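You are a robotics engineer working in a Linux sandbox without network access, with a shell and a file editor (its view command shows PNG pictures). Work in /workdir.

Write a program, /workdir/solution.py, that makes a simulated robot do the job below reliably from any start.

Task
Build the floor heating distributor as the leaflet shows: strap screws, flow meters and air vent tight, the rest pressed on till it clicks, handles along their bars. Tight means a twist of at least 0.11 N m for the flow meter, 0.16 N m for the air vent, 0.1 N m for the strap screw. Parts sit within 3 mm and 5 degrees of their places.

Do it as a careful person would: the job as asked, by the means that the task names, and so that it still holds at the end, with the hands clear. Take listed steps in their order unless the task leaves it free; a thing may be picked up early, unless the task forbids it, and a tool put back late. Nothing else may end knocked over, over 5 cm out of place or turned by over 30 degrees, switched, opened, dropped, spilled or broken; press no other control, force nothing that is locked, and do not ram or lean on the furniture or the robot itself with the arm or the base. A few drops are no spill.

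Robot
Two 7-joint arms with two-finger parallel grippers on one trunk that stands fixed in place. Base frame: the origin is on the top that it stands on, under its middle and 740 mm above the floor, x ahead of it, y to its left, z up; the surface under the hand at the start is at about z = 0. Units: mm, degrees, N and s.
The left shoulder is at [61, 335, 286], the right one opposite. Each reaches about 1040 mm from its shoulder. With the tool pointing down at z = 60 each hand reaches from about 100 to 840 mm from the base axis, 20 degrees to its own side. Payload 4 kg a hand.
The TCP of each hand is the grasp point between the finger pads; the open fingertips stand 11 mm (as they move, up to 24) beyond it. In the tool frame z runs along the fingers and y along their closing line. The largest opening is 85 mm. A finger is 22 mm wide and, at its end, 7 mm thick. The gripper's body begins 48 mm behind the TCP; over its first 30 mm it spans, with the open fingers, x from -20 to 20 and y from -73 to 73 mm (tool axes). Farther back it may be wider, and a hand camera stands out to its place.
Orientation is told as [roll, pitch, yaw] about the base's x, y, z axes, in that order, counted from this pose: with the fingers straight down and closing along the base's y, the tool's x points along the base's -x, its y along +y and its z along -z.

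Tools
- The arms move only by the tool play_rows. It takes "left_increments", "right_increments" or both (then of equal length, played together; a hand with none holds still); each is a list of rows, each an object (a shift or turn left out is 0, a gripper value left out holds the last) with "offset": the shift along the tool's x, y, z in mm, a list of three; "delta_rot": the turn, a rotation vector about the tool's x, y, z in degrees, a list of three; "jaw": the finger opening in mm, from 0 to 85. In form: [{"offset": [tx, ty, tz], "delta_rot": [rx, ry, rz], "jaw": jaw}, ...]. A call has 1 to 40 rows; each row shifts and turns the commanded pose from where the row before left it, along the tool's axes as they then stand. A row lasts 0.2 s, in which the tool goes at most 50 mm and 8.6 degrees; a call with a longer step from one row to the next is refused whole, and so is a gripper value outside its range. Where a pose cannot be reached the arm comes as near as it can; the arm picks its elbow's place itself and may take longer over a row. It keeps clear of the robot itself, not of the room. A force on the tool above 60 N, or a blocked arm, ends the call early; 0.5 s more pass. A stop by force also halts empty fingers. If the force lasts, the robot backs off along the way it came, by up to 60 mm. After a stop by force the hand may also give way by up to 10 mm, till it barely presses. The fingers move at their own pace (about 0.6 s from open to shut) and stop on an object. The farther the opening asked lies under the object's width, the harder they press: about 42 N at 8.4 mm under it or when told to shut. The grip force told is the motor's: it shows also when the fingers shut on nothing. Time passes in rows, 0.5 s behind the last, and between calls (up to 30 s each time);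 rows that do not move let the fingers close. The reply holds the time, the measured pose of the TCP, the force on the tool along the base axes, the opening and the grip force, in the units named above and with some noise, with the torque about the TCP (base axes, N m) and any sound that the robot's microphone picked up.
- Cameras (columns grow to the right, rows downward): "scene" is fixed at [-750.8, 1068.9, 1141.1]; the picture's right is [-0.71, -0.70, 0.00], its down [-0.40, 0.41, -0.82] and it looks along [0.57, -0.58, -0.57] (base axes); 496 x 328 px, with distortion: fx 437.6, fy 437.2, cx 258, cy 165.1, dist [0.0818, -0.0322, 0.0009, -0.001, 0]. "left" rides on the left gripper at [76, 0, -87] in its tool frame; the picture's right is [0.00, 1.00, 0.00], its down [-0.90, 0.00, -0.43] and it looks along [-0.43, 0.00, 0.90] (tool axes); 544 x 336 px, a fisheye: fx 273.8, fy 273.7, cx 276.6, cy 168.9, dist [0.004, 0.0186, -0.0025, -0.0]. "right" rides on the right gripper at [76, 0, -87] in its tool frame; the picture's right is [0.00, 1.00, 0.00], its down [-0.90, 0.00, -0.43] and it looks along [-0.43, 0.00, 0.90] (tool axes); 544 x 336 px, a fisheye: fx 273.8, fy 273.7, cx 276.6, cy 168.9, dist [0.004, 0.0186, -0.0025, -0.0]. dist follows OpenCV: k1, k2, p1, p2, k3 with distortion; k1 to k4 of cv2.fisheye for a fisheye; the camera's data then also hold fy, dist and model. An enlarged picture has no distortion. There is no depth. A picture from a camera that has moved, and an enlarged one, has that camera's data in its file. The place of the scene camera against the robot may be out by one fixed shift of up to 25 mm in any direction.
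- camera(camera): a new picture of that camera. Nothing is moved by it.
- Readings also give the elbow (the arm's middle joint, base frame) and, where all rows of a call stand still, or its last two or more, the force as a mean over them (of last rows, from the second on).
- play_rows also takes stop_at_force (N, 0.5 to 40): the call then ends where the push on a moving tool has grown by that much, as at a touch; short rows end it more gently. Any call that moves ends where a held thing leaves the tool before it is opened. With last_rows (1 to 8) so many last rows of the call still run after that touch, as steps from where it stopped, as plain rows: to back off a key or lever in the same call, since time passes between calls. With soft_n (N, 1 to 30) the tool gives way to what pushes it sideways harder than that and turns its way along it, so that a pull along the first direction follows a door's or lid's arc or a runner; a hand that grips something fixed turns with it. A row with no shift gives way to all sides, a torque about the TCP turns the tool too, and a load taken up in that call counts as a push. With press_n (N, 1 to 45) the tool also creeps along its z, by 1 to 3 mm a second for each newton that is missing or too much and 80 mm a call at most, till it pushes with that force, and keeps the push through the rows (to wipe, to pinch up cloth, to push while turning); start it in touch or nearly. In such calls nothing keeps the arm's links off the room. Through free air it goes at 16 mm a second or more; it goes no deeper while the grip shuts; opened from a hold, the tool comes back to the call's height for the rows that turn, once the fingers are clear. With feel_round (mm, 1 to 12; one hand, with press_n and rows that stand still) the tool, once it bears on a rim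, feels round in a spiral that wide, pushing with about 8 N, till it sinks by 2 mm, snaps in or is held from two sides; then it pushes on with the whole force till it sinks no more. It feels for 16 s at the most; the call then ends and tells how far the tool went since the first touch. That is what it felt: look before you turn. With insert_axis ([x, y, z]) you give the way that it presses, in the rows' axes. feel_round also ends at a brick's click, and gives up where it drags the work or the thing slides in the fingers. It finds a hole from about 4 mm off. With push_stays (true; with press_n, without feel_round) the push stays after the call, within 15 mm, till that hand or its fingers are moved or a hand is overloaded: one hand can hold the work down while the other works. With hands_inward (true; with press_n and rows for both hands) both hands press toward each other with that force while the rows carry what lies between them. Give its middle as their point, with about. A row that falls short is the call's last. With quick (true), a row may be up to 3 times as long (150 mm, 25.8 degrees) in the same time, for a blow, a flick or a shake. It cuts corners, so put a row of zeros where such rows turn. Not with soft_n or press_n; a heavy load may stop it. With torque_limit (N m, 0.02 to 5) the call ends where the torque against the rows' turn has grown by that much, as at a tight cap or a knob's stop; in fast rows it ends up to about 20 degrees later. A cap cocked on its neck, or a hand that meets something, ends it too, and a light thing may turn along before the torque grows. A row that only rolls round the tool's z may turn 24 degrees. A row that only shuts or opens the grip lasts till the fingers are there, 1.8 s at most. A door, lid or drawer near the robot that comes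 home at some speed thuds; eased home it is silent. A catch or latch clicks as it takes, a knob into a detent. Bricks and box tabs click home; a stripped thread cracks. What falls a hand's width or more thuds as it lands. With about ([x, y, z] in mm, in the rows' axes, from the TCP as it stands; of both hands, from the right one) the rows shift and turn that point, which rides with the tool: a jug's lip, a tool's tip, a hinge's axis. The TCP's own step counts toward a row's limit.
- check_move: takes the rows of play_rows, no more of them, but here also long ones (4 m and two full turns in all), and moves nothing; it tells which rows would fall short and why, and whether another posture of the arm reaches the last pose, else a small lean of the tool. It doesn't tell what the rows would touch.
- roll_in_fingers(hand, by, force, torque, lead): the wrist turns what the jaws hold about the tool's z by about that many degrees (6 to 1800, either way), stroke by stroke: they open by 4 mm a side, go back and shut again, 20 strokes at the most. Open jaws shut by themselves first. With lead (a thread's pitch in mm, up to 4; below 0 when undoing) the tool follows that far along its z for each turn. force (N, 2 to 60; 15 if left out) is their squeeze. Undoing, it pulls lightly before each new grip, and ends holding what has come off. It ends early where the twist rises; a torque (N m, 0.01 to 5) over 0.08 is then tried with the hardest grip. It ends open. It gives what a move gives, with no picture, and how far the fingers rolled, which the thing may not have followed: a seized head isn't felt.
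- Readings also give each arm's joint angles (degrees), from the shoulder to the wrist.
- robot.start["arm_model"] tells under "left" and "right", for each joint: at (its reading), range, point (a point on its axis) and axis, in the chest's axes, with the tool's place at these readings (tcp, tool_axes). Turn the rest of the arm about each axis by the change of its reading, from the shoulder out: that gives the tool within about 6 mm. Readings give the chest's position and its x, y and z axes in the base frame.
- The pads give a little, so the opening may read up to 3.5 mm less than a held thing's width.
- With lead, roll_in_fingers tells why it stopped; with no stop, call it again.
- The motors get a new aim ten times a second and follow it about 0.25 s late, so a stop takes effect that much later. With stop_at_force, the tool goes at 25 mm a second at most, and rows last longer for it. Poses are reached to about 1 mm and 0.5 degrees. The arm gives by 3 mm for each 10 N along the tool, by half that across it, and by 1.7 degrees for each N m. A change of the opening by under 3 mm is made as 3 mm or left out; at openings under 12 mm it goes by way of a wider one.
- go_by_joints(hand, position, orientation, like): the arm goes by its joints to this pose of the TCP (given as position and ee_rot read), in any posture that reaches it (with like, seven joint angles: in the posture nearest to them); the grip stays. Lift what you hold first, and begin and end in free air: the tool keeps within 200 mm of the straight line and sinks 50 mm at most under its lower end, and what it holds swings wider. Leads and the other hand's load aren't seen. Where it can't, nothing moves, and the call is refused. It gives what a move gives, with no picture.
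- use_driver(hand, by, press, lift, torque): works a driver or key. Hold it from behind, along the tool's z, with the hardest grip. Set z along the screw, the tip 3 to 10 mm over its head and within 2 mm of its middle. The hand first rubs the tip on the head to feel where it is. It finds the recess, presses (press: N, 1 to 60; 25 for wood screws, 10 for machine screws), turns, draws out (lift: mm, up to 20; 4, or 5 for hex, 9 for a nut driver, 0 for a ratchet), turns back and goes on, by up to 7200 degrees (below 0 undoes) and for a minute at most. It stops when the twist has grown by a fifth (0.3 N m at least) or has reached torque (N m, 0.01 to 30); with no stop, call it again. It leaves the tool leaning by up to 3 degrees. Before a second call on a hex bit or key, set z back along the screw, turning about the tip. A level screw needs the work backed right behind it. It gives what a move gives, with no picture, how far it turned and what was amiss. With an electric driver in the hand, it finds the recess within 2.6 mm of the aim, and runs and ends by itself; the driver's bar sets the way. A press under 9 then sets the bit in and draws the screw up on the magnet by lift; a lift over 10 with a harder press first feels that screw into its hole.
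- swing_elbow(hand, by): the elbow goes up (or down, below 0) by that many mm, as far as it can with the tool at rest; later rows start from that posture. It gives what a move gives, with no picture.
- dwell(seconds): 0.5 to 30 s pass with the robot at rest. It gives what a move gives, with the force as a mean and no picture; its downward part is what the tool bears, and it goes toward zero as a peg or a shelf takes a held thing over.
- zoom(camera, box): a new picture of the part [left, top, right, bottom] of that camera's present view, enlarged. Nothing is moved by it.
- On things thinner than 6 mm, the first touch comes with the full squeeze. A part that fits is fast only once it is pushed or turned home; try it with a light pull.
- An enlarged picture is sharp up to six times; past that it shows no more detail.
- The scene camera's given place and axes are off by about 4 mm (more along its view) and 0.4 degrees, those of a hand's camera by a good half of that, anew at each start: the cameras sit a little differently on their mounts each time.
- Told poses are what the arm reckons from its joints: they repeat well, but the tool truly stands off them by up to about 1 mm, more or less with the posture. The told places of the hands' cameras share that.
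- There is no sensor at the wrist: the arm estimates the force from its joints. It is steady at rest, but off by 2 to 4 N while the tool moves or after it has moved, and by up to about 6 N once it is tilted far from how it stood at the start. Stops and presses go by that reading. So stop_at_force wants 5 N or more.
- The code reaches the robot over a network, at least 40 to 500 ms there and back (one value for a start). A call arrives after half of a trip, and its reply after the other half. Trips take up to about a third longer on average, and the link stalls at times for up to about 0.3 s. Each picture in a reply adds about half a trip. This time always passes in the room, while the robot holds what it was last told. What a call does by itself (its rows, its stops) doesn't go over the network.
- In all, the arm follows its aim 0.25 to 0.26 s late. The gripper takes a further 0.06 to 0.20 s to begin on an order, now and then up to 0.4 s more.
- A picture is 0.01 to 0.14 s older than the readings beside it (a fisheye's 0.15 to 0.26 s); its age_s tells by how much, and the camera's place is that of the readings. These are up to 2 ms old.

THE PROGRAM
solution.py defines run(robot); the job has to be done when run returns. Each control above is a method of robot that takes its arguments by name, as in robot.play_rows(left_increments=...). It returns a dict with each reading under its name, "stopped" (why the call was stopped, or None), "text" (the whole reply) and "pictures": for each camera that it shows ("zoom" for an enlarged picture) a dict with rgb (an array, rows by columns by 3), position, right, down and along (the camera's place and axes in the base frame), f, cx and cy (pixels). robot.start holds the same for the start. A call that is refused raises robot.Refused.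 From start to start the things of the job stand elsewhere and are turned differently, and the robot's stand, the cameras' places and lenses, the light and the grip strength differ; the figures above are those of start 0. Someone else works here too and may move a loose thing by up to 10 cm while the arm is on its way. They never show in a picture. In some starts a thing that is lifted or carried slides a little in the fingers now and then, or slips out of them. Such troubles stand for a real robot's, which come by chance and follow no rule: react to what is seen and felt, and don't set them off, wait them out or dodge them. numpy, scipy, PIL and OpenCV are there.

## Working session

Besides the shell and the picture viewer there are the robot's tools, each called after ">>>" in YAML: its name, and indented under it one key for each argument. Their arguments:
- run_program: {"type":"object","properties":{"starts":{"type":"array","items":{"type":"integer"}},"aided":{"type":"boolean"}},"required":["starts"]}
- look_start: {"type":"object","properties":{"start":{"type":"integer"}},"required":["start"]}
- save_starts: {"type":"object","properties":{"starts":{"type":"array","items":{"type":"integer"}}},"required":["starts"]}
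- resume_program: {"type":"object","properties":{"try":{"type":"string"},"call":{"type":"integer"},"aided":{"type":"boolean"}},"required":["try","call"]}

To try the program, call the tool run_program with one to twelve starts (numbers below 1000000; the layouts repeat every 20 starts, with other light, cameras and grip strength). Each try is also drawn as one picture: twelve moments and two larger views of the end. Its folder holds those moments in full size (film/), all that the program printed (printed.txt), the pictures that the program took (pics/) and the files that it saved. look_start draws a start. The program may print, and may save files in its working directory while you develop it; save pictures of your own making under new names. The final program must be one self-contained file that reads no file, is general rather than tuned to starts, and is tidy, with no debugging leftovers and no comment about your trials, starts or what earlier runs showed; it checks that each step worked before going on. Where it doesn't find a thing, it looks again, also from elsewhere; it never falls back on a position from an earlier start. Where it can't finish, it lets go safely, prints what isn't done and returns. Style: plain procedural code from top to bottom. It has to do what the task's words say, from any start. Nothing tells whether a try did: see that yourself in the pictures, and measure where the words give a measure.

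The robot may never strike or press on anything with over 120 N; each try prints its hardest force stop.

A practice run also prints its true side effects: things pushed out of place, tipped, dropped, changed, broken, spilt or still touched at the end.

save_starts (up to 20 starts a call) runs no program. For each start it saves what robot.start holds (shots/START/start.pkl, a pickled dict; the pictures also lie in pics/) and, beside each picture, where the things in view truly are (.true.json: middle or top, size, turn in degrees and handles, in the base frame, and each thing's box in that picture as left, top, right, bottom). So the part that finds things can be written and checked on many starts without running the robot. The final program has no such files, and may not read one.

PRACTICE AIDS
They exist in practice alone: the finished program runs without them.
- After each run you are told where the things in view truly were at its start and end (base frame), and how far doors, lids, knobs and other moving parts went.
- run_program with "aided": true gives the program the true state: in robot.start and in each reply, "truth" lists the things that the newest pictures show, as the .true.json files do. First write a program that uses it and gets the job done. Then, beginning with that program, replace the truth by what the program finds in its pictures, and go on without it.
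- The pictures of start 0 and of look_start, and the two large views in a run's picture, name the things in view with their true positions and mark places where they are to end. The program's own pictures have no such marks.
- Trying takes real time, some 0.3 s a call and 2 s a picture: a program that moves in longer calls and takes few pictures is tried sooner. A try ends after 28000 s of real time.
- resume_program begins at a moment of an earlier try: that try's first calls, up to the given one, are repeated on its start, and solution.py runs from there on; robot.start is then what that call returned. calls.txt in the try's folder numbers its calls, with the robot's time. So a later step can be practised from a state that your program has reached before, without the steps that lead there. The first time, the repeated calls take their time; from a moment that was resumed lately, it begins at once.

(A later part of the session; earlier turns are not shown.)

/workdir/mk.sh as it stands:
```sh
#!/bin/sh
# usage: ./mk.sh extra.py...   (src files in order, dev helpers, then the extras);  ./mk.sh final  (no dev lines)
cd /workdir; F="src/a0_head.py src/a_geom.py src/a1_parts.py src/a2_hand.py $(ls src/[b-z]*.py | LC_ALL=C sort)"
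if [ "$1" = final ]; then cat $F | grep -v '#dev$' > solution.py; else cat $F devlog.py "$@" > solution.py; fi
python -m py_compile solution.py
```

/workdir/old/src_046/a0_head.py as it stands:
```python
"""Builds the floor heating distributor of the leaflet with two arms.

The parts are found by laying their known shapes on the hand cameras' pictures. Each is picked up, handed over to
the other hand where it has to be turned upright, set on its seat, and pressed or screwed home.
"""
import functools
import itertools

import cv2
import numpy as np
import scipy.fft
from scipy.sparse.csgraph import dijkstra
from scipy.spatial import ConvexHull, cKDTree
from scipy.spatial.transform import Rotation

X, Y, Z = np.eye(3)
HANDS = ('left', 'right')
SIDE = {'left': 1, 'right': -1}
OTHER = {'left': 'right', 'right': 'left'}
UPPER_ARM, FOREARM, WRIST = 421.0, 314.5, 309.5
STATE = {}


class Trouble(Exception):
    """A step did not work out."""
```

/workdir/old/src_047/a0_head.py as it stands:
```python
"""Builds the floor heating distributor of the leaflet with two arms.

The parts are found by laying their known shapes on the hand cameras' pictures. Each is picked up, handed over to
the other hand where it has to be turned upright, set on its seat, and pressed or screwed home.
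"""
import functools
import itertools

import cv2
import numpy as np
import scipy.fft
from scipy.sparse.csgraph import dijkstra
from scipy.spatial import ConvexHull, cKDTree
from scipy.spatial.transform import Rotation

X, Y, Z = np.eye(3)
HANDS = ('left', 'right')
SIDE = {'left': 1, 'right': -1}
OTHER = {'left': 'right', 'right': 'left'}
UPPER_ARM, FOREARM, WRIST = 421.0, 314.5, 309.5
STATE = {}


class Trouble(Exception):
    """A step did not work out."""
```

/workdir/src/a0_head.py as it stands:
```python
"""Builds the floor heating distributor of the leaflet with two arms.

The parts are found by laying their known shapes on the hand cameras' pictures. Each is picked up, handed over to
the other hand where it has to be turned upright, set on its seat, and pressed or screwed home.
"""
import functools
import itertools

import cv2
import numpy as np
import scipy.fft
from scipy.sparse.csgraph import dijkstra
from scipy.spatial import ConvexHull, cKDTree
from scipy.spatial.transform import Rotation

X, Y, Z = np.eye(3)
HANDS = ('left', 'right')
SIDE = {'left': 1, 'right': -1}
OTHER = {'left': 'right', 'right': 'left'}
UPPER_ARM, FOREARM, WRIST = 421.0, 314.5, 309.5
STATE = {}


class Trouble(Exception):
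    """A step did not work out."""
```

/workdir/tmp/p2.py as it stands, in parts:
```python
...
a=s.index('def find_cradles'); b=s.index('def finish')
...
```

```bash
cd /workdir && cat src/g_plan.py
```

```text
# ---------------------------------------------------------------- planning how to take a part to its seat

def bar_pinches(top):
    return [((x, 0, 0), Y, 34, 15, 'fit') for x in (-10, -45)] + [((0, 0, top / 2 - 19.6), Z, top + 39.2, 11, 'any')]


# Where a part can be pinched: the point between the pads, the closing line (None: any line across the axis), the
# width there, how far the fingertips go past the point, and the use: to fit the part, or with the pads' edge alone.
HANDLE_PINCHES = [((0, 0, 7), Y, 18, 5, 'fit'), ((-26, 0, 14), Y, 6, 5, 'edge'), ((0, 0, 14.7), X, 53, 4, 'any')]
PINCHES = {
    'flow bar': bar_pinches(26.5), 'return bar': bar_pinches(25),
    'strap': [((0, y, 12.8), X, 18, 2.2, 'fit' if abs(y) < 30 else 'any') for y in (-27, 27, -46, 46, -62, 62)] + [
        ((0, y, 12.8), Z, 4, 6, 'any') for y in (0, -45, 45)],
    'screw': [((0, 0, 17.5), None, 10.5, 4.4, 'fit'), ((0, 0, -3), None, 5, 2, 'edge'), ((0, 0, 10), Z, 20, 4, 'any'),
              ((0, 0, 1), None, 5, 6, 'any')],
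    'flow meter': [((0, 0, 45), None, 15, 15, 'fit'), ((0, 0, 8), None, 25, 10, 'any'), ((0, 0, 30), Z, 61, 8, 'any')],
    'lock ring': [((0, 0, 7.5), None, 29, 5.5, 'fit'), ((0, 0, 7.5), Z, 15, 8, 'any')],
    'actuator': [((0, 0, 35), None, 40, 7, 'fit'), ((0, 0, 12), None, 40, 12, 'any'), ((0, 0, 26), Z, 52, 8, 'any')],
    'thermometer': [((0, 0, 19), None, 40, 7, 'fit'), ((0, 0, 13), Z, 26.5, 8, 'any')],
    'air vent': [((0, 0, 35), None, 32, 8, 'fit'), ((0, 0, 11), None, 32, 12, 'any'), ((0, 0, 26), Z, 53, 8, 'any')],
    'cap': [((0, 0, 8), None, 14, 6, 'fit'), ((0, 0, 11), None, 14, 3, 'fit'), ((0, 0, -6), None, 14, 5, 'edge'),
            ((0, 0, 1), None, 14, 4, 'any')],
    'red handle': HANDLE_PINCHES, 'blue handle': HANDLE_PINCHES,
}
PITCHES = (0, 15, -15, 30, -30, 42, -42, 52, -52)
PAD = 11.0


def descent(hand, way):
    """A posture at the last of these poses from which the arm can come back along them to the first; or None."""
    if not 255 < np.linalg.norm(wrist_reach(hand, way[0])) < 715:
        return None
    poses = [pose for high, low in zip(way[::-1], way[-2::-1]) for pose in between(high, low)]
    for joints in itertools.islice(postures(hand, way[-1]), 3):
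        track = rehearse(hand, joints, poses)
        if track and all(arms_clear(hand, q, parked_balls(OTHER[hand]), 28) for q in (joints, track[-1])):
            return joints
    return None


def awkwardness(hand, tool):
    """Grows as the arm has to fold up or stretch out, and as the wrist has to twist."""
    reach = wrist_reach(hand, tool)
    twist = abs(wrap(heading(tool[:3, 0]) - heading(reach)))
    return (max(0, 300 - np.linalg.norm(reach)) / 30 + max(0, np.linalg.norm(reach) - 560) / 60
            + twist / 400 + max(0, twist - 130) / 20)


def pinch_poses(part):
    """Each way to pinch a part where it lies, and by how much the tool may be raised from there."""
    pose, axis = part['pose'], part['pose'][:3, 2]
    down = -axis if axis[2] > 0.94 else -Z
    for number, (point, line, width, depth, purpose) in enumerate(PINCHES[part['kind']]):
        if line is None and abs(axis[2]) > 0.9:
            lines = [unit(np.cross(axis, turn(Z, yaw)[:3, 0])) for yaw in range(0, 360, 15)]
        else:
            lines = [s * (unit(np.cross(axis, Z)) if line is None else pose[:3, :3] @ line) for s in (1, -1)]
        inward = unit(middle_of(part) - apply(pose, point)) * (purpose == 'edge')
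        for closing, pitch in itertools.product(lines, [0] if purpose == 'edge' else PITCHES):
            if line is Z and abs(closing[2]) < 0.25 and LENGTHS[part['kind']] < 100:
                closing = unit(closing * [1, 1, 0])
            if abs(closing[2]) < 0.72 and inward[2] > -0.6:
                tool = frame(apply(pose, point) + (PAD - depth) * Z, down - closing * (down @ closing), closing)
                tool = tool @ turn(Y, pitch) @ shift(z=PAD - fingertip(width))
                spare = max((PAD - min(depth - 1.5, 2.5)) / np.abs(tool[2, :3]).max() - (PAD - depth), 2)
                yield {'tool': tool, 'width': width, 'spare': spare, 'number': number, 'rough': False,
                       'cost': abs(pitch) / 12 + number / 10 + 3 * abs(closing[2]) + 2 * (inward @ tool[:3, 0] < 0),
                       'direct': purpose == 'fit' and angle_between(tool[:3, 2], -axis) < (16 if 'bar' in part['kind'] else 3)}


def rough_pinches(part):
    """Ways to take a part anyhow from above, which will do to get it out of a corner or a bad pose."""
    kind, pose, middle = part['kind'], part['pose'], middle_of(part)
    points, bar = apply(pose, SKINS[kind]), 'bar' in kind
    if bar:
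        tips = [(shift(*apply(pose, [-25, 0, 0]) - 17 * Z) @ turn(Z, heading(pose[:3, 0]) + yaw), 0) for yaw in (0, 180)]
        points, spare = apply(pose, SKINS[kind][np.abs(SKINS[kind][:, 0] + 25) < 9]), 5
    else:
        tips = [(shift(*middle[:2], points[:, 2].min() + 1) @ turn(Z, yaw) @ shift(aside), aside)
                for yaw in range(0, 360, 15) for aside in (0, 5, -5, 9, -9)]
        spare = middle[2] - points[:, 2].min() - 3
    for (tip, aside), pitch in itertools.product(tips, (0, 25, -25, 45, -45)):
        local = apply(inverse(tip), points)
        across = local[np.abs(local[:, 0]) < PAD, 1]
        width = float(np.ptp(across).round()) if len(across) else 99
        if width >= 70 or pitch * aside < 0:
            continue
        edge = 0 if bar else PAD * pitch / 45
        tool = tip @ shift(0, across.min() + np.ptp(across) / 2, (PAD - abs(edge)) * np.sin(np.radians(abs(pitch))))
        tool = tool @ DOWN @ turn(Y, pitch) @ shift(edge)
        x, y, z = apply(inverse(tool), points).T
        pinched = y[(np.abs(x) < PAD - 1) & (z < -1)]
        if not pitch * aside or len(pinched) and np.ptp(pinched) > width - 1.5:
            yield {'tool': tool @ shift(z=-fingertip(width)), 'width': width, 'spare': 0.5 if pitch * aside else spare,
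                   'number': -1, 'rough': True, 'direct': False,
                   'cost': 8 + 3 * bar + abs(aside) / 6 + width / 30 + abs(pitch) / 12}


def pinch_options(part, others):
    """The pinches for which the gripper has room; tight ones cost more."""
    own, heights, poses = height_map([part]), height_map(others), [*pinch_poses(part), *rough_pinches(part)]
    for margin, slack, cost in ((6, 9, 0), (3, 5, 1.5), (1, 2.5, 4)):
        around = widened(heights, margin)
        both, cramped = np.maximum(around, own), []
        for pinch in poses:
            opening = min(round(pinch['width'] + 2 * slack), 85)
            lack = 0.8 - min(gap(both, apply(pinch['tool'], gripper_skin(opening))),
                             gap(around, apply(pinch['tool'], gripper_skin(round(pinch['width'])))))
            if lack < pinch['spare']:
                yield {**pinch, 'tool': shift(z=max(lack, 0)) @ pinch['tool'], 'opening': opening,
                       'centred': inverse(pinch['tool']) @ part['pose'], 'cost': pinch['cost'] + cost + max(lack, 0) / 5}
            if lack > min(pinch['spare'], 2):
                cramped.append(pinch)
        poses = cramped


def place_of(seat):
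    return seat['host']['part']['pose'] @ seat['local']


def plan_seating(hand, part, seat):
    """The turn about the seat's axis at which this hand can best set the part on it; or None."""
    tilt = angle_between(part['grasp'][:3, 2], -Z)
    if tilt > (4 if part['kind'] == 'strap' else 17):
        return None
    if 'maps' not in seat:
        heights = height_map([thing for thing in standing() if thing.get('seat') or thing['kind'] not in COUNTS])
        seat['maps'] = [widened(heights, margin) for margin in (6, 0)]
    place = shift(z=SEATING[part['kind']][0] * (part['kind'] in TIGHT)) @ place_of(seat)
    tools = {spin: place @ turn(Z, spin) @ inverse(part['grasp']) for spin in range(0, 360, SPINS[part['kind']])}
    for heights, spin in itertools.product(seat['maps'], sorted(tools, key=lambda s: awkwardness(hand, tools[s]))):
        if (gap(heights, apply(tools[spin], gripper_skin(round(part['width'] + 8)))) > -2.5 * (tilt < 4)
                and descent(hand, [tools[spin], shift(z=80) @ tools[spin]]) is not None):
            return spin
    return None


def grippers_clear(giver_opening, taker_opening, relative):
    """Whether the taker can come to this pose in the giver's frame, and the giver back off, without touching."""
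    for pose in [relative @ shift(z=-back) for back in (0, 15, 30, 60)] + [shift(z=back) @ relative for back in (20, 50)]:
        points = apply(pose, gripper_skin(round(taker_opening)))
        for p in finger_shape(round(giver_opening)) + PALM:
            if ((points @ p['planes'][:, :3].T + p['planes'][:, 3]).max(1) < 1.0).any():
                return False
    return True


def meeting_spots(part):
    """Where the hands may meet, best first: low beside the plate, where a part that slips is found again."""
    plate = things_of('plate')[0]['pose']
    spots = [apply(plate, [x, side * y, 125]) for x in (10, 70) for y in (335, 395) for side in (1, -1)]
    spots.sort(key=lambda spot: np.linalg.norm(spot - middle_of(part)) + 2 * abs(spot[1]))
    return spots[:4] + [(340, 0, 240), (390, 0, 280)]


def meeting(giver, part, hold):
    """Where the giver's tool goes for a handover, and the postures of both arms; or None."""
    taker, relative, heights = OTHER[giver], part['grasp'] @ hold, airspace()
    apart = SIDE[giver] * (relative[:3, 2] - Z)
    up = -(relative[:3, 2] + Z) + 0.05 * X
    local = frame(apply(relative, [0, 0, 20]) / 2, up - unit(apart) * (up @ unit(apart)), apart)
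    points = [apply(pose @ shift(z=-back), gripper_skin(85)) for pose in (np.eye(4), relative) for back in (0, 130)]
    points = np.concatenate(points + [apply(part['grasp'], SKINS[part['kind']])])
    for spot, yaw in itertools.product(meeting_spots(part), (0, 25, -25)):
        tool = shift(*spot) @ turn(Z, yaw) @ inverse(local)
        far = tool @ relative @ shift(z=-130)
        if gap(heights, apply(tool, points)) < 8:
            continue
        first = next((q for q in itertools.islice(postures(giver, tool), 3)
                      if rehearse(giver, q, between(tool, tool @ shift(z=-130)))), None)
        second = next((q for q in itertools.islice(postures(taker, far), 3)
                       if rehearse(taker, q, between(far, tool @ relative))), None)
        if first is None or second is None:
            continue
        near = follow(taker, second, tool @ relative, 8)
        if (near is not None and arms_clear(taker, second, skeleton(giver, first), 30)
                and arms_clear(giver, first, parked_balls(taker), 28) and arms_clear(taker, near, parked_balls(giver), 28)):
            return tool, first, second
    return None


def plan_handover(giver, part, seat):
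    """How the other hand can take the part along its axis so as to fit it; or None."""
    if angle_between(part['grasp'][:3, 2], -Z) < 70:
        return None
    for (point, line, width, depth, purpose), sign in itertools.product(PINCHES[part['kind']], (1, -1)):
        closing = sign * (np.cross(Z, part['grasp'][1, :3] + 1e-3) if line is None else line)
        hold = frame(point + (fingertip(width) - depth) * Z, -Z, closing)
        if (purpose == 'fit'
                and all(grippers_clear(part['width'] + more, width + more, part['grasp'] @ hold) for more in (0, 12))
                and plan_seating(OTHER[giver], {**part, 'grasp': inverse(hold), 'width': width}, seat) is not None
                and (place := meeting(giver, part, hold))):
            return {'hold': hold, 'width': width, 'meeting': place}
    return None


def plan_pick(part, seat, others):
    """The best hand and pinch for a part: one that leads to its seat if there is any; or None."""
    options = [{**option, 'hand': hand} for option in pinch_options(part, others) for hand in HANDS]
    for option in options:
        option['cost'] += awkwardness(option['hand'], option['tool']) + sum(
            2 + 5 * (miss(tool, option['tool']) < 12) for hand, tool in part.get('tried', []) if hand == option['hand'])
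    best, heights = None, airspace()
    for option in sorted(options, key=lambda o: o['cost']):
        if best and (seat is None or option['cost'] > best['cost'] + 4):
            break
        hand, held = option['hand'], {**part, 'grasp': inverse(option['tool']) @ part['pose'], 'width': option['width']}
        leads_on = option['direct'] or angle_between(held['grasp'][:3, 2], -Z) >= 70 and not option['rough']
        ways = (way_out(heights, option['tool'], gripper_skin(option['opening']), spare) for spare in (0, 40))
        if (leads_on or not best) and all(descent(hand, way) is not None for way in ways):
            if seat and leads_on and (plan_seating if option['direct'] else plan_handover)(hand, held, seat) is not None:
                return {**option, 'leads on': True}
            best = best or {**option, 'leads on': False}
    return best


def plan_spot(hand, part):
    """A pose of the tool that lays the held part on a free spot, where both hands can reach it if that can be."""
    hanging = DOWN @ part['grasp']
    hanging, up = shift(*-hanging[:3, 3]) @ hanging, hanging[:3, :3] @ resting_up(part['kind'], part['up'], 3)
    heights, plate = widened(height_map(standing()), 22), things_of('plate')[0]['pose'][:2, 3]
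    spots = np.array([spot for spot in itertools.product(range(120, 680, 20), range(-760, 760, 20)) if on_table(spot, 60)])
    reaches = np.linalg.norm(spots[:, None] - [[60, 335], [60, -335]], axis=2)
    costs = (np.linalg.norm(spots - tool_of(hand)[:2, 3], axis=1) + 8 * np.maximum(290 - reaches, 0).sum(1)
             + 3 * np.maximum(reaches - 600, 0).sum(1) + 8 * np.maximum(60 - (np.abs(spots - plate) - [95, 170]).max(1), 0))
    costs += 300 * (widened(heights, 60)[tuple((spots - MAP_CORNER).T)] > 60)
    costs += sum(400 * (np.linalg.norm(spots - spot, axis=1) < 70) for spot in part.get('spots', []))
    points = gripper_skin(round(min(part['width'] + 10, 85)))
    for most in (54, 30, 0):
        turns = [rested(part['kind'], turn(Z, yaw) @ tipped(up, Z, most) @ hanging) for yaw in range(0, 360, 30)]
        if apply(turns[0] @ inverse(part['grasp']), points)[:, 2].min() < -3 and most:
            continue
        for spot in spots[np.argsort(costs)]:
            poses = [shift(*spot) @ pose for pose in turns]
            poses = [pose for pose in poses if gap(heights, apply(pose, SKINS[part['kind']][::3]) * [1, 1, 0]) == 0]
            for tool in sorted((pose @ inverse(part['grasp']) for pose in poses), key=lambda t: awkwardness(hand, t)):
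                lack = 0.5 - gap(heights, apply(tool, points))
                if lack < (12 if most else 40) and descent(hand, [tool, shift(z=110) @ tool]) is not None:
                    part.setdefault('spots', []).append(spot)
                    return shift(z=max(lack, 0)) @ tool
    raise Trouble(f'there is no free spot for the {part["kind"]}')
```

```bash
cd /workdir && cat src/h_handle.py
```

```text
# ---------------------------------------------------------------- picking up, handing over and putting down

def holder(part):
    return next((hand for hand in HANDS if STATE['held'][hand] is part), None)


def held_pose(hand):
    """Brings the pose of what a hand holds up to date."""
    part = STATE['held'][hand]
    part['pose'] = tool_of(hand) @ part['grasp']
    return part['pose']


def frame_size(part):
    return min(LENGTHS[part['kind']] * 1.15 + 50, 380)


def come_over(hand, low):
    """Travels to a pose straight above a low one, in a posture that can go down to it."""
    way = way_out(airspace(), low, load_skin(hand))
    posture = descent(hand, way)
    if posture is None:
        raise Trouble(f'the {hand} hand cannot reach there')
    travel(hand, way[-1], posture)
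    for pose in way[-2:0:-1]:
        move(hand, pose, 10)


def feel_way(hand, goal, force=6, gentle=14):
    """Goes straight to a pose, slowly at the end, and stops at a touch; returns how far it stayed off."""
    way = STATE['aim'][hand][:3, 3] - goal[:3, 3]
    poses, near = [goal], STATE['aim'][hand]
    if np.linalg.norm(way) > gentle:
        near = shift(*unit(way) * gentle) @ goal
        poses = between(STATE['aim'][hand], near, 5) + between(near, goal, 2.01) + poses
    else:
        poses = between(near, goal, 2.01) + poses
    play(hand, poses, stop_at_force=force)
    return (tool_of(hand)[:3, 3] - goal[:3, 3]) @ unit(way)


def grips(hand, width):
    return max(width - 4.5, 1.5) < opening_of(hand) < width + 3.5


def take(hand, part, width, rough=False):
    """Shuts the fingers on a part that lies between them."""
    set_jaws(hand, 0)
    width = min(opening_of(hand), width) if rough else width
    log('  grip', hand, opening_of(hand), 'of', width, quiet=True)  #dev
    if not grips(hand, width):
        opened = opening_of(hand)
        set_jaws(hand, max(opened, width) + 12)
        raise Trouble(f'the fingers shut to {opened:.0f} mm on the {part["kind"]}')
    STATE['held'] = {other: part if other == hand else None for other in HANDS}
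    part.update(grasp=inverse(tool_of(hand)) @ part['pose'], width=width, rough=rough, troubles=0)


def let_go(hand, more=10):
    part = STATE['held'][hand]
    held_pose(hand)
    set_jaws(hand, part['width'] + more)
    STATE['held'][hand] = None


def is_there(part, views, least):
    """Whether a part is seen where it was. A strap moved along itself still fits in part, so it has to fit better."""
    if part['kind'] == 'strap' and middle_of(part)[2] < 40:
        least = max(least, 0.65 * part['score'])
    return measure(part, views) > least


def inspect(hand, part):
    """Close views of a loose part, to which it is fitted: one, or two from other sides once there has been trouble."""
    size, turns = frame_size(part), TURNS + 70 * STATE['troubles']
    set_jaws(hand, 85)
    sides = [((0, 15, -15, 30), turns), ((30, -30, 15, -15), turns + 100)][:1 + bool(STATE['troubles'])]
    views = [view for side in sides if (view := look_at(hand, middle_of(part), size, 170 + 0.6 * size, *side))]
    if views and not is_there(part, views, 0.38):
        forget(part)
        raise Trouble(f'the {part["kind"]} is not where it was')
    return views


def hover(hand, part, pinch):
    """Brings the open fingers close over a part, and returns a view of it from there."""
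    set_jaws(hand, pinch['opening'])
    come_over(hand, pinch['tool'])
    above = max(12 - gap(widened(height_map([part]), 30), apply(pinch['tool'], load_skin(hand))), 20)
    low = shift(z=above) @ pinch['tool']
    if tool_of(hand)[2, 3] > low[2, 3] + 25 and feel_way(hand, low, 8, 0) > 5:
        raise Trouble(f'something is in the way to the {part["kind"]}')
    rest(hand, 1)
    return snap(hand, middle_of(part), frame_size(part))


def like_pinch(part, plan):
    """The pinch that stands for a planned one after the part has been measured anew."""
    options = [option for option in pinch_options(part, standing(but=part)) if option['number'] == plan['number']]
    pinch = min(options, key=lambda option: miss(option['tool'], plan['tool']) + option['cost'] / 10, default=None)
    if pinch is None or miss(pinch['tool'], plan['tool']) > 12:
        part['tried'].pop()
        raise Trouble(f'the {part["kind"]} lies otherwise than thought')
    return pinch


def feel_height(hand, part, pinch, views):
    """Touches a long part with the shut fingers, since pictures tell its height poorly."""
    tool = shift(z=-gap(height_map([part]), apply(pinch['tool'], gripper_skin(0)))) @ pinch['tool']
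    clear = shift(z=max(tool_of(hand)[2, 3] - tool[2, 3], 14)) @ tool
    move(hand, clear, jaw=0)
    higher = feel_way(hand, shift(z=-13) @ tool, 5, 22) - 13
    move(hand, clear)
    log('  height', part['kind'], round(higher, 1), quiet=True)  #dev
    if part['kind'] == 'strap' and part['pose'][2, 2] > 0.9 and -12 < higher < -8.5 and middle_of(part)[2] < 14:
        part['pose'] = settled({**part, 'pose': part['pose'] @ shift(z=14.9) @ turn(Y, 180)})
    if higher < -8.5:
        raise Trouble(f'the {part["kind"]} was not felt')
    part['pose'] = shift(z=higher) @ part['pose']
    if abs(higher) > 1.5:
        views = [behind(view, standing(but=part)) for view in views]
        part['pose'] = fit(views, SHAPES[part['kind']], part['pose'], (0, 1, 5), (4, 2, 1))[0]


def pick(part, seat):
    """Looks closely at a loose part and picks it up."""
    if len(part.setdefault('tried', [])) > 4:
        forget(part)
        raise Trouble(f'the {part["kind"]} could not be taken')
    plan = plan_pick(part, seat, standing(but=part))
    views = inspect(use(plan['hand'] if plan else nearer_hand(middle_of(part))), part)
    plan = plan_pick(part, seat, standing(but=part))
    if plan is None:
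        raise Trouble(f'there is no room to take the {part["kind"]}')
    hand = use(plan['hand'])
    log('pick', part['kind'], hand, middle_of(part).round(), 'cost %.1f' % plan['cost'], 'tilt %.0f' % angle_between(plan['tool'][:3, 2], -Z), plan['leads on'], plan['number'])  #dev
    part['tried'].append((hand, plan['tool']))
    views.append(hover(hand, part, plan))
    if not is_there(part, views, 0.33):
        raise Trouble(f'the {part["kind"]} has moved')
    pinch = like_pinch(part, plan)
    if LENGTHS[part['kind']] > 100 and pinch['direct'] or part['kind'] == 'strap' and part['pose'][2, 2] > 0.9:
        feel_height(hand, part, pinch, views)
        pinch = like_pinch(part, plan)
    move(hand, shift(z=tool_of(hand)[2, 3] - pinch['tool'][2, 3]) @ pinch['tool'], jaw=pinch['opening'], within=1)
    if (left := feel_way(hand, pinch['tool'], 8)) > 2:
        raise Trouble(f'the fingers met something {left:.0f} mm over the {part["kind"]}')
    part['up'] = part['pose'][2, :3].copy()
    take(hand, part, pinch['width'], pinch['rough'])
    part['grasp'] = centred(pinch['centred'], part['grasp'])
    if 'bar' in part['kind'] and part['width'] < pinch['width'] - 4:
        part['grasp'] = squared(part['grasp'])
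    lift(hand)
    part['tried'].pop()


def lift(hand):
    """Lifts a part that has just been pinched, and sets it down again unless it is held well."""
    part, low = STATE['held'][hand], STATE['aim'][hand]
    lay, stopped = part['pose'], play(hand, between(low, shift(z=20) @ low, 4))['stopped']
    stopped = inject(hand) or stopped  #dev
    if not stopped and (grips(hand, part['width']) if part['rough'] else check_hold(hand)):
        return
    if still_holds(hand):
        feel_way(hand, low, 5)
        let_go(hand)
    STATE['held'][hand], part['pose'] = None, lay
    raise Trouble(f'the {part["kind"]} has slipped')


def still_holds(hand):
    """Whether anything is left between the fingers when they shut again."""
    rest(hand, 4, jaw=0)
    return opening_of(hand) > max(0.2 * STATE['held'][hand]['width'], 1.5)


def centred(planned, found):
    """The fingers bring a part to their middle and in line; along the pads it stays as it was found."""
    return shift(*(found - planned)[:3, 3] * [1, 0, 1]) @ planned


def squared(grasp):
    """A bar that is pinched by two edges turns till its faces lie on the pads."""
    across = grasp[1, :3]
    return grasp @ tipped(max((Y, -Y, Z, -Z), key=lambda face: face @ across), across)


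def see_hold(hand, camera):
    """A picture of what a hand holds, taken by either hand's camera."""
    part = STATE['held'][hand]
    held_pose(hand)
    return between_fingers(snap(camera, middle_of(part), frame_size(part)))


def points_in_sight(view, part):
    """How much of a part's outline the fingers leave in sight."""
    return len(edge_search(view, SHAPES[part['kind']], part['pose'], 1, 400)['points'])


def check_hold(hand):
    """Measures how a hand holds its part; returns whether it is seen to be held much as it was."""
    part = STATE['held'][hand]
    rest(hand, 1)
    if not grips(hand, part['width']):
        return False
    view, shape, tool = see_hold(hand, hand), SHAPES[part['kind']], tool_of(hand)
    keep_case('h', [view], part, hand=hand)  #dev
    if points_in_sight(view, part) < 70:
        return True
    seen, edges = fit([view], shape, part['pose'], (0, 1, 2, 4), (4, 2, 1), tool, spread=(2, 3))
    motion = [seen @ inverse(part['pose'])]
    moved = np.abs(edge_slopes(view, edge_search(view, shape, part['pose'], 1, 100), motion)).max(initial=0)
    log('  hold', part['kind'], 'moved %.1f edges %.2f' % (moved, edges), 'w', opening_of(hand), change_of(part, seen, tool), off_truth(part)); draw('h_' + part['kind'], view, [part])  #dev
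    if moved > 2.5 or edges < (0.3 if 'bar' in part['kind'] else 0.45):
        return remeasure_hold(hand, view)
    part['grasp'] = inverse(tool) @ fit([view], shape, part['pose'], (0, 1, 2), (2, 1), spread=(1.5, 3))[0]
    return True


def measure_hold(hand, views):
    """Finds how a part lies between the pads from views by both cameras; returns whether it is still held well."""
    part, tool = STATE['held'][hand], tool_of(hand)
    keep_case('s', views, part, hand=hand)  #dev
    views = [view for view in views if points_in_sight(view, part) > 25] or views
    views = [{**view, 'slack': 0.6 if view['hand'] == hand else 1.3} for view in views]
    free = range(5) if part['kind'] == 'screw' and part['width'] > 8 else (0, 1, 2, 4)
    pinch = shift(z=fingertip(part['width']) - 7)
    slides = ((0, 0, 0), (6, 0, 0), (-6, 0, 0), (0, 0, 12), (0, 0, -12), (0, 6, 0), (0, -6, 0), (0, 14, 0), (0, 24, 0))
    guesses = [tool @ twisted(pinch, [x, 0, z, 0, tilt, 0]) @ part['grasp'] for x, z, tilt in slides]
    fits = [fit(views, SHAPES[part['kind']], guess, free, (5, 3, 2, 1), tool, spread=(2, 6)) for guess in guesses]
    pose, edges = max(fits, key=lambda fitted: fitted[1] + 0.04 * (fitted is fits[0]))
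    log('  both', part['kind'], change_of(part, pose, tool), round(edges, 2), round(fits[0][1], 2), len(views), off_truth({**part, 'pose': pose})); [draw('s_' + part['kind'], v, [{**part, 'pose': pose}]) for v in views]  #dev
    slid = miss(inverse(pose) @ tool @ pinch, inverse(part['grasp']) @ pinch)
    if edges > 0.28:
        part.update(pose=pose, grasp=inverse(tool) @ pose)
    return edges > 0.28 and slid < 8 and grips(hand, part['width'])


def remeasure_hold(hand, view):
    """Measures a hold with the other hand's camera as a second eye."""
    part = STATE['held'][hand]
    side = look_at(OTHER[hand], middle_of(part), frame_size(part) + 20, 280, (55, -55, 40, -40), TURNS[:5])
    well = measure_hold(hand, [view] + ([between_fingers(side)] if side else []))
    park(OTHER[hand])
    return well


def give_up_hold(part):
    """A part that has slid is laid down, to be taken anew."""
    part['rough'] = True
    raise Trouble(f'the {part["kind"]} has slid in the fingers')


def hand_over(giver, plan):
    """Passes a part to the other hand, which takes it along its axis."""
    taker, part, hold = OTHER[giver], STATE['held'][giver], plan['hold']
    tool, giver_posture, taker_posture = plan['meeting']
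    log('handover', part['kind'], tool[:3, 3].round())  #dev
    park(taker)
    travel(giver, tool, giver_posture)
    set_jaws(taker, plan['width'] + 12)
    travel(taker, held_pose(giver) @ hold @ shift(z=-130), taker_posture)
    move(taker, part['pose'] @ hold @ shift(z=-42))
    rest(taker, 1)
    views = [see_hold(giver, camera) for camera in (giver, taker)]
    if not (measure_hold(giver, views) and grippers_clear(part['width'], plan['width'], part['grasp'] @ hold)):
        give_up_hold(part)
    part['pose'] = fit(views[1:], SHAPES[part['kind']], part['pose'], (0, 1, 2), (2.5, 1.5), spread=(1, 1))[0]
    move(taker, part['pose'] @ hold @ shift(z=-42), within=1)
    if feel_way(taker, part['pose'] @ hold, 7, 8) > 2:
        raise Trouble(f'the {taker} hand met something at the handover')
    giver_width = part['width']
    take(taker, part, plan['width'])
    part.update(grasp=centred(inverse(hold), part['grasp']), up=Z)
    set_jaws(giver, giver_width + 12)
    move(giver, STATE['aim'][giver] @ shift(z=-50), 25, jaw=giver_width + 12)
    set_jaws(giver, 85)
    well = measure_hold(taker, [see_hold(taker, camera) for camera in HANDS])
    move(giver, STATE['aim'][giver] @ shift(z=-80), 25)
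    park(giver)
    if not well:
        give_up_hold(part)


def put_aside(hand):
    """Lays what a hand holds on a free spot."""
    tool = plan_spot(use(hand), STATE['held'][hand])
    log('aside', STATE['held'][hand]['kind'], tool[:3, 3].round())  #dev
    come_over(hand, tool)
    feel_way(hand, shift(z=-0.5) @ tool, 5)
    part = STATE['held'][hand]
    let_go(hand)
    part['pose'] = settled(part)
    back_out(hand, airspace())


def recover():
    """After a trouble: notes what has been lost, and gets the hands up and apart."""
    for hand in HANDS:
        part = STATE['held'][hand]
        if part and still_holds(hand):
            part['troubles'] += 1
            if not grips(hand, part['width']):
                part.update(width=opening_of(hand), rough=True)
        elif part:
            held_pose(hand)
            STATE['held'][hand] = None
            forget(part)
    if ball_gap(*(skeleton(hand, joints_of(hand)) for hand in HANDS)) < 30:
        for hand in HANDS:
            if not STATE['held'][hand]:
                move(hand, STATE['aim'][hand] @ shift(z=-130), 25)
    for hand in HANDS:
        back_out(hand, airspace())
```

```bash
cd /workdir && cat src/i_fit.py src/z_run.py
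```

```text
# ---------------------------------------------------------------- fitting a part

# How far above its final place a part comes to rest before it is pressed or screwed home, and from how far above
# that it cannot miss its seat any more.
SEATING = {'flow bar': (0, 4), 'return bar': (0, 4), 'strap': (0, 1.1), 'screw': (6.2, 2.7), 'flow meter': (5.8, 1.8),
           'lock ring': (2, 2), 'actuator': (1.2, 2), 'thermometer': (5.6, 1.8), 'air vent': (5.6, 1.8), 'cap': (2.2, 2.5),
           'red handle': (1.5, 3.5), 'blue handle': (1.5, 3.5)}
# The twist that counts as tight, and how high above the part's foot the fingertips work when it is home.
TIGHT = {'screw': (0.1, 17.6), 'flow meter': (0.11, 33), 'air vent': (0.16, 30)}
UNLATCHED = ('flow bar', 'return bar', 'strap')


def leaflet_seats(plate):
    """The leaflet's steps in their order: each part's kind, the seat of what carries it, and its pose on that."""
    def seats(kind, hosts, poses):
        return [{'kind': kind, 'host': host, 'local': pose} for host in hosts for pose in poses]

    base = [{'part': plate}]
    flow = seats('flow bar', base, [shift(52, 0, 59.5) @ turn(Z, -90)])
    back = seats('return bar', base, [shift(-52, 0, 59.5) @ turn(Z, -90)])
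    straps = seats('strap', base, [shift(0, y, 64.9) @ turn(Z, 90) for y in (-92, 92)])
    meters = seats('flow meter', flow, [shift(x, 0, 16.3) for x in (-50, 0, 50)])
    vent = seats('air vent', flow, [shift(128, 0, 16.1)])
    bars = sorted(flow + back, key=lambda seat: min(
        [abs(middle_of(bar)[1] - plate['pose'][1, 3]) for bar in things_of(seat['kind'])], default=999))
    return (bars + straps + seats('screw', straps, [shift(z=-1.4)]) + meters + seats('lock ring', meters, [shift(z=12.5)])
            + seats('actuator', back, [shift(x, 0, 16.1) for x in (-50, 0, 50)])
            + seats('thermometer', back, [shift(128, 0, 15.3)]) + vent + seats('cap', vent, [shift(z=46.2)])
            + seats('blue handle', back, [shift(-142, 0, 25)]) + seats('red handle', flow, [shift(-142, 0, 25)]))


def press(hand, force, aside=np.zeros(3), **options):
    """Pushes straight down for a while, shifting aside or feeling round if told to; returns the tool's height."""
    shares = np.zeros(4) if options else np.minimum(np.arange(1, 15) / 6, 1)
    reply = play(hand, [STATE['aim'][hand] @ shift(*aside * share) for share in shares], press_n=force,
                 insert_axis=(-tool_of(hand)[2, :3]).tolist(), **options)
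    tool = tool_of(hand)
    for _ in range(5):
        STATE['aim'][hand] = shift(z=-0.3 * max(reply[hand + '_ft_force'][2] - 3, 0)) @ tool
        reply = play(hand, [tool] * 2)
        if reply[hand + '_ft_force'][2] < 8:
            break
    return tool[2, 3]


def look_at_seat(hand, seat):
    """From just above a seat, measures where the thing that carries it is."""
    host, part = seat['host']['part'], STATE['held'][hand]
    held_pose(hand)
    spots = [[x, 0, 0] for x in (-92, 92)] if 'bar' in part['kind'] else [[0, 0, 10]]
    views = [behind(snap(hand, apply(place_of(seat), spot), 190 if host['kind'] == 'plate' else 120),
                    standing(but=host) + [part]) for spot in spots]
    keep_case('t', views, host, hand=hand)  #dev
    pose, edges = fit(views, SHAPES[host['kind']], host['pose'], (0, 1), (2.5, 1.5, 1), count=1200)
    log('  host', host['kind'], (pose - host['pose'])[:2, 3].round(1), round(edges, 2), quiet=True); draw('t_' + part['kind'], views[0], [part, {**host, 'pose': pose}])  #dev
    if edges > 0.25 and miss(pose, host['pose']) < 4:
        host['pose'] = pose


def hook_on(hand, place, side):
    """Hooks a strap's nearer leg over one bar and swings the other down; returns the pose that it is to end in."""
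    grasp = STATE['held'][hand]['grasp']
    near = np.sign(apply(inverse(grasp), 20 * Z)[1])
    outward, toe = np.sign(side @ place[:3, 0]), shift(y=near * 69.7)

    def tool(out, along, up, tilt):
        return place @ shift(outward * out, near * along, up) @ toe @ turn(X, -near * tilt) @ inverse(grasp @ toe)

    move(hand, tool(1.6, 3.5, 16, 5), within=0.8)
    if feel_way(hand, tool(1.6, 3.5, 3, 5), 5) > 3:
        raise Trouble('the strap did not go onto its seat')
    for aim in (-5, -7, -9):
        play(hand, between(STATE['aim'][hand], tool(1.6, aim, 3, 5), 0.7), stop_at_force=11)
        along = near * apply(inverse(place) @ held_pose(hand), toe[:3, 3])[1] - 69.7
        log('  hook', round(along, 1), STATE['reading'][hand + '_ft_force'], (inverse(place) @ held_pose(hand) @ toe)[:3, 3].round(1))  #dev
        if along > aim + 1.8:
            break
    else:
        raise Trouble('the strap did not touch the bar')
    along = min(along, 1)
    play(hand, [tool(0.9, along + 0.1, 3, tilt) for tilt in (5, 4, 3, 2)] + [tool(0.3, along + 0.3, 3, tilt) for tilt in (1, 0)])
    return tool(0.1, along + 0.7, 0, 0)


def peck(hand, goal, toward, engaged):
    """Lifts a screw a little and sets it down again, round about, till it drops into its thread."""
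    for radius, yaw in [(0.9, yaw) for yaw in range(0, 360, 60)] + [(1.6, 30), (1.6, -30)]:
        aside = shift(*radius * turn(Z, heading(toward) + yaw)[:3, 0]) @ goal
        play(hand, [shift(z=tool_of(hand)[2, 3] + 1.5 - goal[2, 3]) @ aside] * 2)
        left = feel_way(hand, shift(z=-3) @ aside, 5) - 3
        log('  peck', radius, yaw, round(heading(toward)), (tool_of(hand) - goal)[:3, 3].round(1), quiet=True)  #dev
        if left < engaged:
            break
    return left


def set_on(hand, seat, spin):
    """Lowers the held part onto its seat, feeling for it where need be; a push fit is pushed in at once."""
    part = STATE['held'][hand]
    kind, (proud, engaged) = part['kind'], SEATING[part['kind']]
    come_over(use(hand), shift(z=proud) @ place_of(seat) @ turn(Z, spin) @ inverse(part['grasp']))
    planned = part['grasp']
    if not check_hold(hand):
        give_up_hold(part)
    if miss(planned, part['grasp']) > 2.5 and plan_seating(hand, part, seat) != spin:
        return
    look_at_seat(hand, seat)
    goal = shift(z=proud) @ place_of(seat) @ turn(Z, spin) @ inverse(part['grasp'])
    if kind == 'strap':
        goal = hook_on(hand, place_of(seat) @ turn(Z, spin), (place_of(seat) - seat['host']['part']['pose'])[:3, 3])
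    else:
        above = 8 - gap(widened(height_map(standing()), 4), apply(goal, load_skin(hand)))
        move(hand, shift(z=max(above, 0)) @ goal, within=0.8)
    snaps = STATE['snaps']
    left = feel_way(hand, shift(z=-3) @ goal, 5, 18) - 3
    log('  down', kind, (tool_of(hand) - goal)[:3, 3].round(1))  #dev
    if engaged < left < 9 and kind == 'screw':
        left = peck(hand, goal, (place_of(seat['host']) - place_of(seat))[:3, 3], engaged)
    if left > engaged and kind != 'screw':
        left = press(hand, 10 if kind in UNLATCHED else 7, feel_round=2 if kind == 'strap' else 4) - goal[2, 3]
        log('  felt', kind, (tool_of(hand) - goal)[:3, 3].round(1))  #dev
    if left > engaged and 'bar' in kind:
        left = press(hand, 10, aside=apply(inverse(tool_of(hand)), goal[:3, 3]) * Y) - goal[2, 3]
        log('  centred', kind, (tool_of(hand) - goal)[:3, 3].round(1))  #dev
    if left > engaged + 1.2 * (kind != 'screw') or not grips(hand, part['width']):
        back_out(hand, airspace())
        if not (grips(hand, part['width']) and remeasure_hold(hand, see_hold(hand, hand))):
            give_up_hold(part)
        raise Trouble(f'the {kind} did not go onto its seat')
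    if kind not in TIGHT and kind not in UNLATCHED:
        press(hand, 28)
        log('  pushed', kind, (tool_of(hand) - goal)[:3, 3].round(1))  #dev
    let_go(hand, 8)
    part.update(seat=seat, pose=place_of(seat) @ turn(Z, spin))
    seat.update(part=part, hand=hand, tool=goal, snaps=snaps)


def upright_tool(hand, seat):
    """The tool pointing down along the seat's axis, turned as it is, with its middle on the seat."""
    return frame(place_of(seat)[:3, 3], -place_of(seat)[:3, 2], tool_of(hand)[:3, 1])


def touch_top(hand, seat, force=0):
    """Feels the top of a seated part with the fingertips, and may press it; returns how far it stands proud."""
    part, tool = seat['part'], upright_tool(hand, seat)
    opening = 21 if part['kind'] == 'lock ring' else 0
    tool = shift(z=-gap(height_map([part]), apply(tool, gripper_skin(opening)))) @ tool
    clear = shift(z=SEATING[part['kind']][0] + 7) @ tool
    move(hand, shift(z=clear[2, 3] - tool_of(hand)[2, 3]) @ STATE['aim'][hand])
    move(hand, clear, jaw=opening)
    set_jaws(hand, opening)
    proud = feel_way(hand, shift(z=-4) @ tool, 5, 20) - 4
    if force and proud > -3:
        proud = press(hand, force) - tool[2, 3]
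    move(hand, clear)
    log('  top', part['kind'], round(proud, 1), 'force', force, 'snapped', STATE['snaps'] > seat['snaps'], quiet=True)  #dev
    return proud


def press_home(hand, seat):
    """Presses a part from above unless it has clicked already; returns how far it stands proud in the end."""
    for force in (36 * (seat['kind'] in UNLATCHED or STATE['snaps'] == seat['snaps']), 45, 45):
        proud = touch_top(hand, seat, force)
        seat['slack'] = seat['kind'] not in UNLATCHED and STATE['snaps'] == seat['snaps']
        if proud < -3.5 or proud < 1.4 and not seat['slack']:
            break
    return proud


def roll_tight(hand, seat, level):
    """Rolls a part with the tool at this level till the twist stops it twice running; returns whether it does."""
    stopped = False
    for _ in range(12):
        tool = upright_tool(hand, seat)
        move(hand, shift(z=level - tool[2, 3]) @ tool, within=0.4)
        z0 = tool_of(hand)[2, 3]  #dev
        reply = call('roll_in_fingers', hand=hand, by=200 if stopped else 720, force=30, lead=0.05,
                     torque=1.5 * TIGHT[seat['kind']][0])
        log('  roll', round(z0 - level, 1), (tool_of(hand) - shift(z=level - tool[2, 3]) @ tool)[:3, 3].round(1), round(angle_between(tool_of(hand)[:3, 2], -Z), 1), opening_of(hand), quiet=True)  #dev
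        STATE['aim'][hand] = tool_of(hand)
        again, stopped = stopped, 'torque asked for' in reply['text'] or 'too hard' in reply['text']
        if again and stopped and (abs(reply.get('fingers rolled', 0)) < 25 or 'too hard' in reply['text']):
            return True
        if 'nothing' in reply['text']:
            break
    return False


def screw_home(hand, seat):
    """Screws a part in with the fingers; returns how far it stands proud in the end."""
    kind, width = seat['kind'], PINCHES[seat['kind']][0][2]
    for attempt in range(4):
        tool = shift(z=TIGHT[kind][1] + fingertip(width)) @ upright_tool(hand, seat)
        set_jaws(hand, width + 8)
        move(hand, tool, 10, within=0.8)
        level = tool[2, 3]
        if kind == 'screw':
            level += feel_way(hand, shift(z=-4) @ tool, 5) - 4 + 0.7 - 0.2 * attempt
            log('  floor', round(level - tool[2, 3], 1), quiet=True)  #dev
        seat['slack'] = not roll_tight(hand, seat, level)
        proud = touch_top(hand, seat)
        if proud < -2 or proud > 13 or proud < 1.6 and not seat['slack']:
            break
    return proud


# ---------------------------------------------------------------- the job

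def loose_parts(*kinds):
    return [thing for thing in standing() if thing['kind'] in (kinds or COUNTS) and not thing.get('seat')]


def distance(a, b):
    """The gap between two things."""
    a, b = (apply(thing['pose'], SKINS[thing['kind']][::4]) for thing in (a, b))
    return cKDTree(a).query(b)[0].min()


def in_the_way(part, seat):
    """A loose part that lies where this one is to go, or that could not be taken any more once it is there."""
    fitted = {'kind': seat['kind'], 'pose': place_of(seat)}
    widely = [{**fitted, 'pose': shift(x, y) @ fitted['pose']} for x in (-3, 3) for y in (-3, 3)]
    for other in loose_parts():
        rest_of = [thing for thing in standing(but=other) if thing is not part]
        apart = distance(other, fitted)
        if other is not part and (apart < 15 or apart < 90 and not plan_pick(other, None, rest_of + widely)):
            if plan_pick(other, None, standing(but=other)):
                return other
    return None


def choose(seat):
    """The part to pick up next: one for the seat, or one that has to be moved aside first."""
    kind = seat['kind']
    while STATE['lost']:
        search(*STATE['lost'].pop())
    if not loose_parts(kind):
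        search(kind)
    parts = sorted(loose_parts(kind), key=lambda part: np.linalg.norm(middle_of(part) - place_of(seat)[:3, 3]))
    for part in parts:
        if plan_pick(part, None, standing(but=part)):
            return in_the_way(part, seat) or part
    neighbours = sorted(loose_parts(), key=lambda other: distance(other, parts[0]))[1:]
    return next((other for other in neighbours if distance(other, parts[0]) < 60
                 and plan_pick(other, None, standing(but=other))), parts[0])


def make_fast(seat):
    """Screws or presses home the part that has been set on a seat; one that will not go counts as loose again."""
    hand = use(seat['hand'])
    if np.linalg.norm((tool_of(hand) - seat['tool'])[:3, 3]) > 25:
        come_over(hand, seat['tool'])
    proud = (screw_home if seat['kind'] in TIGHT else press_home)(hand, seat)
    gone = proud < (-2 if seat['kind'] == 'screw' else -3.5)
    seat['done'] = not gone and proud < 1.6
    if not seat['done']:
        part = seat.pop('part')
        part['seat'] = None
        if gone:
            forget(part)
        raise Trouble(f'the {seat["kind"]} is not home')


def advance(seat):
    """Does the next thing that brings a part nearer to being home on this seat."""
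    hand = next((hand for hand in HANDS if STATE['held'][hand]), None)
    part = STATE['held'].get(hand)
    if seat.get('part'):
        make_fast(seat)
    elif part is None:
        part = choose(seat)
        pick(part, seat if part['kind'] == seat['kind'] else None)
    elif part['kind'] != seat['kind'] or part['rough'] or part['troubles'] > 2:
        put_aside(hand)
    elif (spin := plan_seating(hand, part, seat)) is not None:
        set_on(hand, seat, spin)
    elif (plan := plan_handover(hand, part, seat)):
        hand_over(hand, plan)
    else:
        put_aside(hand)


def install(seat):
    """Fits one part, starting over from where things stand after each trouble."""
    STATE['troubles'] = 0
    for _ in range(90):
        try:
            advance(seat)
        except Trouble as trouble:
            print(f'{trouble}; trying again')
            log('trouble', trouble, quiet=True)  #dev
            STATE['troubles'] += 6 if 'was found' in str(trouble) else 1
            if STATE['troubles'] > 24:
                raise
            recover()
        if seat.get('done'):
            seat.pop('maps', None)
            log('done', seat['kind'], quiet=True)  #dev
            return
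    raise Trouble(f'the {seat["kind"]} could not be brought to its seat')


def finish():
    """Lays down whatever is still held, and takes the hands away."""
    for step in [recover] + [functools.partial(action, hand) for action in (put_down_if_held, park) for hand in HANDS]:
        try:
            step()
        except Trouble as trouble:
            print(trouble)


def put_down_if_held(hand):
    if STATE['held'][hand]:
        put_aside(hand)


def run(robot):
    seats = []
    try:
        wake(robot)
        seats = leaflet_seats(survey())
        for seat in seats:
            install(seat)
    except Trouble as trouble:
        print(f'stopping, since {trouble}')
    finish()
    left = [seat['kind'] for seat in seats if not seat.get('done') or seat['slack']] if seats else ['everything']
    print('not done: ' + ', '.join(left) if left else 'the distributor is built')
    log('end')  #dev
```

```bash
cd /workdir && cat tmp/ed.py 2>/dev/null || cat ed.py; grep -v '#dev$' -n src/*.py | awk -F: '{l=$0; sub(/^[^:]*:[0-9]*:/,"",l); if (length(l)>120) print length(l) ": " $0}'
cat > tmp/lint.py <<'E'
import ast,sys,builtins
src=open('solution.py').read(); t=ast.parse(src)
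loads={n.id for n in ast.walk(t) if isinstance(n,ast.Name) and isinstance(n.ctx,ast.Load)}
top=set()
for n in t.body:
    if isinstance(n,(ast.FunctionDef,ast.ClassDef)): top.add(n.name)
    elif isinstance(n,ast.Assign):
        top|={m.id for x in n.targets for m in ast.walk(x) if isinstance(m,ast.Name)}
    elif isinstance(n,(ast.Import,ast.ImportFrom)):
        top|={(a.asname or a.name).split('.')[0] for a in n.names}
print('unused top',top-loads)
for f in t.body:
    if isinstance(f,ast.FunctionDef):
        st={n.id for n in ast.walk(f) if isinstance(n,ast.Name) and isinstance(n.ctx,ast.Store)}|{a.arg for n in ast.walk(f) if isinstance(n,ast.arguments) for a in n.args+n.kwonlyargs+[x for x in (n.vararg,n.kwarg) if x]}|{n.name for n in ast.walk(f) if isinstance(n,ast.FunctionDef) and n is not f}|{n.name for n in ast.walk(f) if isinstance(n,ast.ExceptHandler) and n.name}
        ld={n.id for n in ast.walk(f) if isinstance(n,ast.Name) and isinstance(n.ctx,ast.Load)}
        if st-ld-{'_'}: print(f.name,'unused',st-ld-{'_'})
        und=ld-st-top-set(dir(builtins))
        if und: print(f.name,'UNDEFINED',und)
        sh=st&top
        if sh: print(f.name,'shadows',sh)
E
./mk.sh final; python tmp/lint.py; wc solution.py
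```

```text
def sub(f,a,b,n=1):
    f='/workdir/src/'+f.replace('.py','')+'.py'; s=open(f).read(); assert s.count(a)>=1,(f,a); assert n!=1 or s.count(a)==1,(f,a,s.count(a)); open(f,'w').write(s.replace(a,b))
def swap(f,name,new):
    """replace top-level def name(...) by new text"""
    import re
    f='/workdir/src/'+f.replace('.py','')+'.py'; s=open(f).read(); i=s.index('def '+name+'('); m=re.search(r'\n\n\n',s[i:]); j=i+m.start() if m else len(s.rstrip('\n'))
    open(f,'w').write(s[:i]+new.strip('\n')+s[j:])
121: src/a1_parts.py:62:    'leaflet': [piece([(x, y, z) for x, z in ((0, 0), (151, 266), (160, 266), (160, 0)) for y in (-210, 210)], 'steel')],
121: src/d_move.py:19:            inside = cv2.fillConvexPoly(np.zeros(high - low, np.uint8), cv2.convexHull((cells - low)[:, ::-1].copy()), 1)
121: src/d_move.py:95:    STATE['snaps'] += any('heard' in line and ('snap' in line or 'click' in line) for line in reply['text'].splitlines())
122: src/d_move.py:173:    stops = np.array([first, last] + [q for q in stops if q is not None and free_posture(hand, q, heights, points, room)])
122: src/d_move.py:199:        way = next(filter(None, (route(hand, last, heights, *latitude) for latitude in LATITUDES for last in ends)), None)
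125: src/e2_find.py:66:    score = sum((weight * values[..., colour]).sum() for colour, weight in colour_weights(SHAPES[kind], which, seen).items())
125: src/e2_find.py:100:        total[window] += weight[..., None] * cv2.remap(cv2.blur(colour_maps(view), (min(blur, 9),) * 2), pixels / 2, None, 1)
121: src/e2_find.py:129:        size = [cv2.getOptimalDFTSize(n + int(max(LENGTHS[kind] for kind in kinds) / cell) + 12) for n in maps.shape[:2]]
123: src/e2_find.py:257:        matches = [m for m in matches if not any(m is r for r in rivals) and not (best['score'] > 0.55 and clash(m, best))]
123: src/f_survey.py:70:    for views, kinds, rests, least in ((wide, ('flow bar', 'return bar', 'driver'), 3, 0.45), (close, ('strap',), 1, 0.45),
121: src/f_survey.py:128:    rings = np.array([[radius * turn(Z, yaw)[:3, 0] for yaw in range(0, 360, 20)] for radius in (1, 2.3, 3.3, 4.1, 5.3)])
121: src/f_survey.py:154:    sure = likeness([view for view in views if colour_score(view, kind, pose)[1] > 0.4][-1:] or views, kind, pose, edges)
127: src/g_plan.py:70:                       'direct': purpose == 'fit' and angle_between(tool[:3, 2], -axis) < (16 if 'bar' in part['kind'] else 3)}
121: src/g_plan.py:78:        tips = [(shift(*apply(pose, [-25, 0, 0]) - 17 * Z) @ turn(Z, heading(pose[:3, 0]) + yaw), 0) for yaw in (0, 180)]
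121: src/g_plan.py:113:                       'centred': inverse(pinch['tool']) @ part['pose'], 'cost': pinch['cost'] + cost + max(lack, 0) / 5}
122: src/g_plan.py:142:    for pose in [relative @ shift(z=-back) for back in (0, 15, 30, 60)] + [shift(z=back) @ relative for back in (20, 50)]:
124: src/g_plan.py:179:                and arms_clear(giver, first, parked_balls(taker), 28) and arms_clear(taker, near, parked_balls(giver), 28)):
121: src/g_plan.py:213:            if seat and leads_on and (plan_seating if option['direct'] else plan_handover)(hand, held, seat) is not None:
123: src/g_plan.py:224:    spots = np.array([spot for spot in itertools.product(range(120, 680, 20), range(-760, 760, 20)) if on_table(spot, 60)])
124: src/g_plan.py:227:             + 3 * np.maximum(reaches - 600, 0).sum(1) + 8 * np.maximum(60 - (np.abs(spots - plate) - [95, 170]).max(1), 0))
123: src/i_fit.py:8:           'lock ring': (2, 2), 'actuator': (1.2, 2), 'thermometer': (5.6, 1.8), 'air vent': (5.6, 1.8), 'cap': (2.2, 2.5),
122: src/i_fit.py:28:    return (bars + straps + seats('screw', straps, [shift(z=-1.4)]) + meters + seats('lock ring', meters, [shift(z=12.5)])
129: src/i_fit.py:83:    play(hand, [tool(0.9, along + 0.1, 3, tilt) for tilt in (5, 4, 3, 2)] + [tool(0.3, along + 0.3, 3, tilt) for tilt in (1, 0)])
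unused top {'run', 'holder'}
solve_edges shadows {'miss'}
viewpoint shadows {'distance'}
look_at shadows {'distance'}
calibrate_at shadows {'distance'}
hover shadows {'above'}
set_on shadows {'above'}
  2228  14355 111221 solution.py
```

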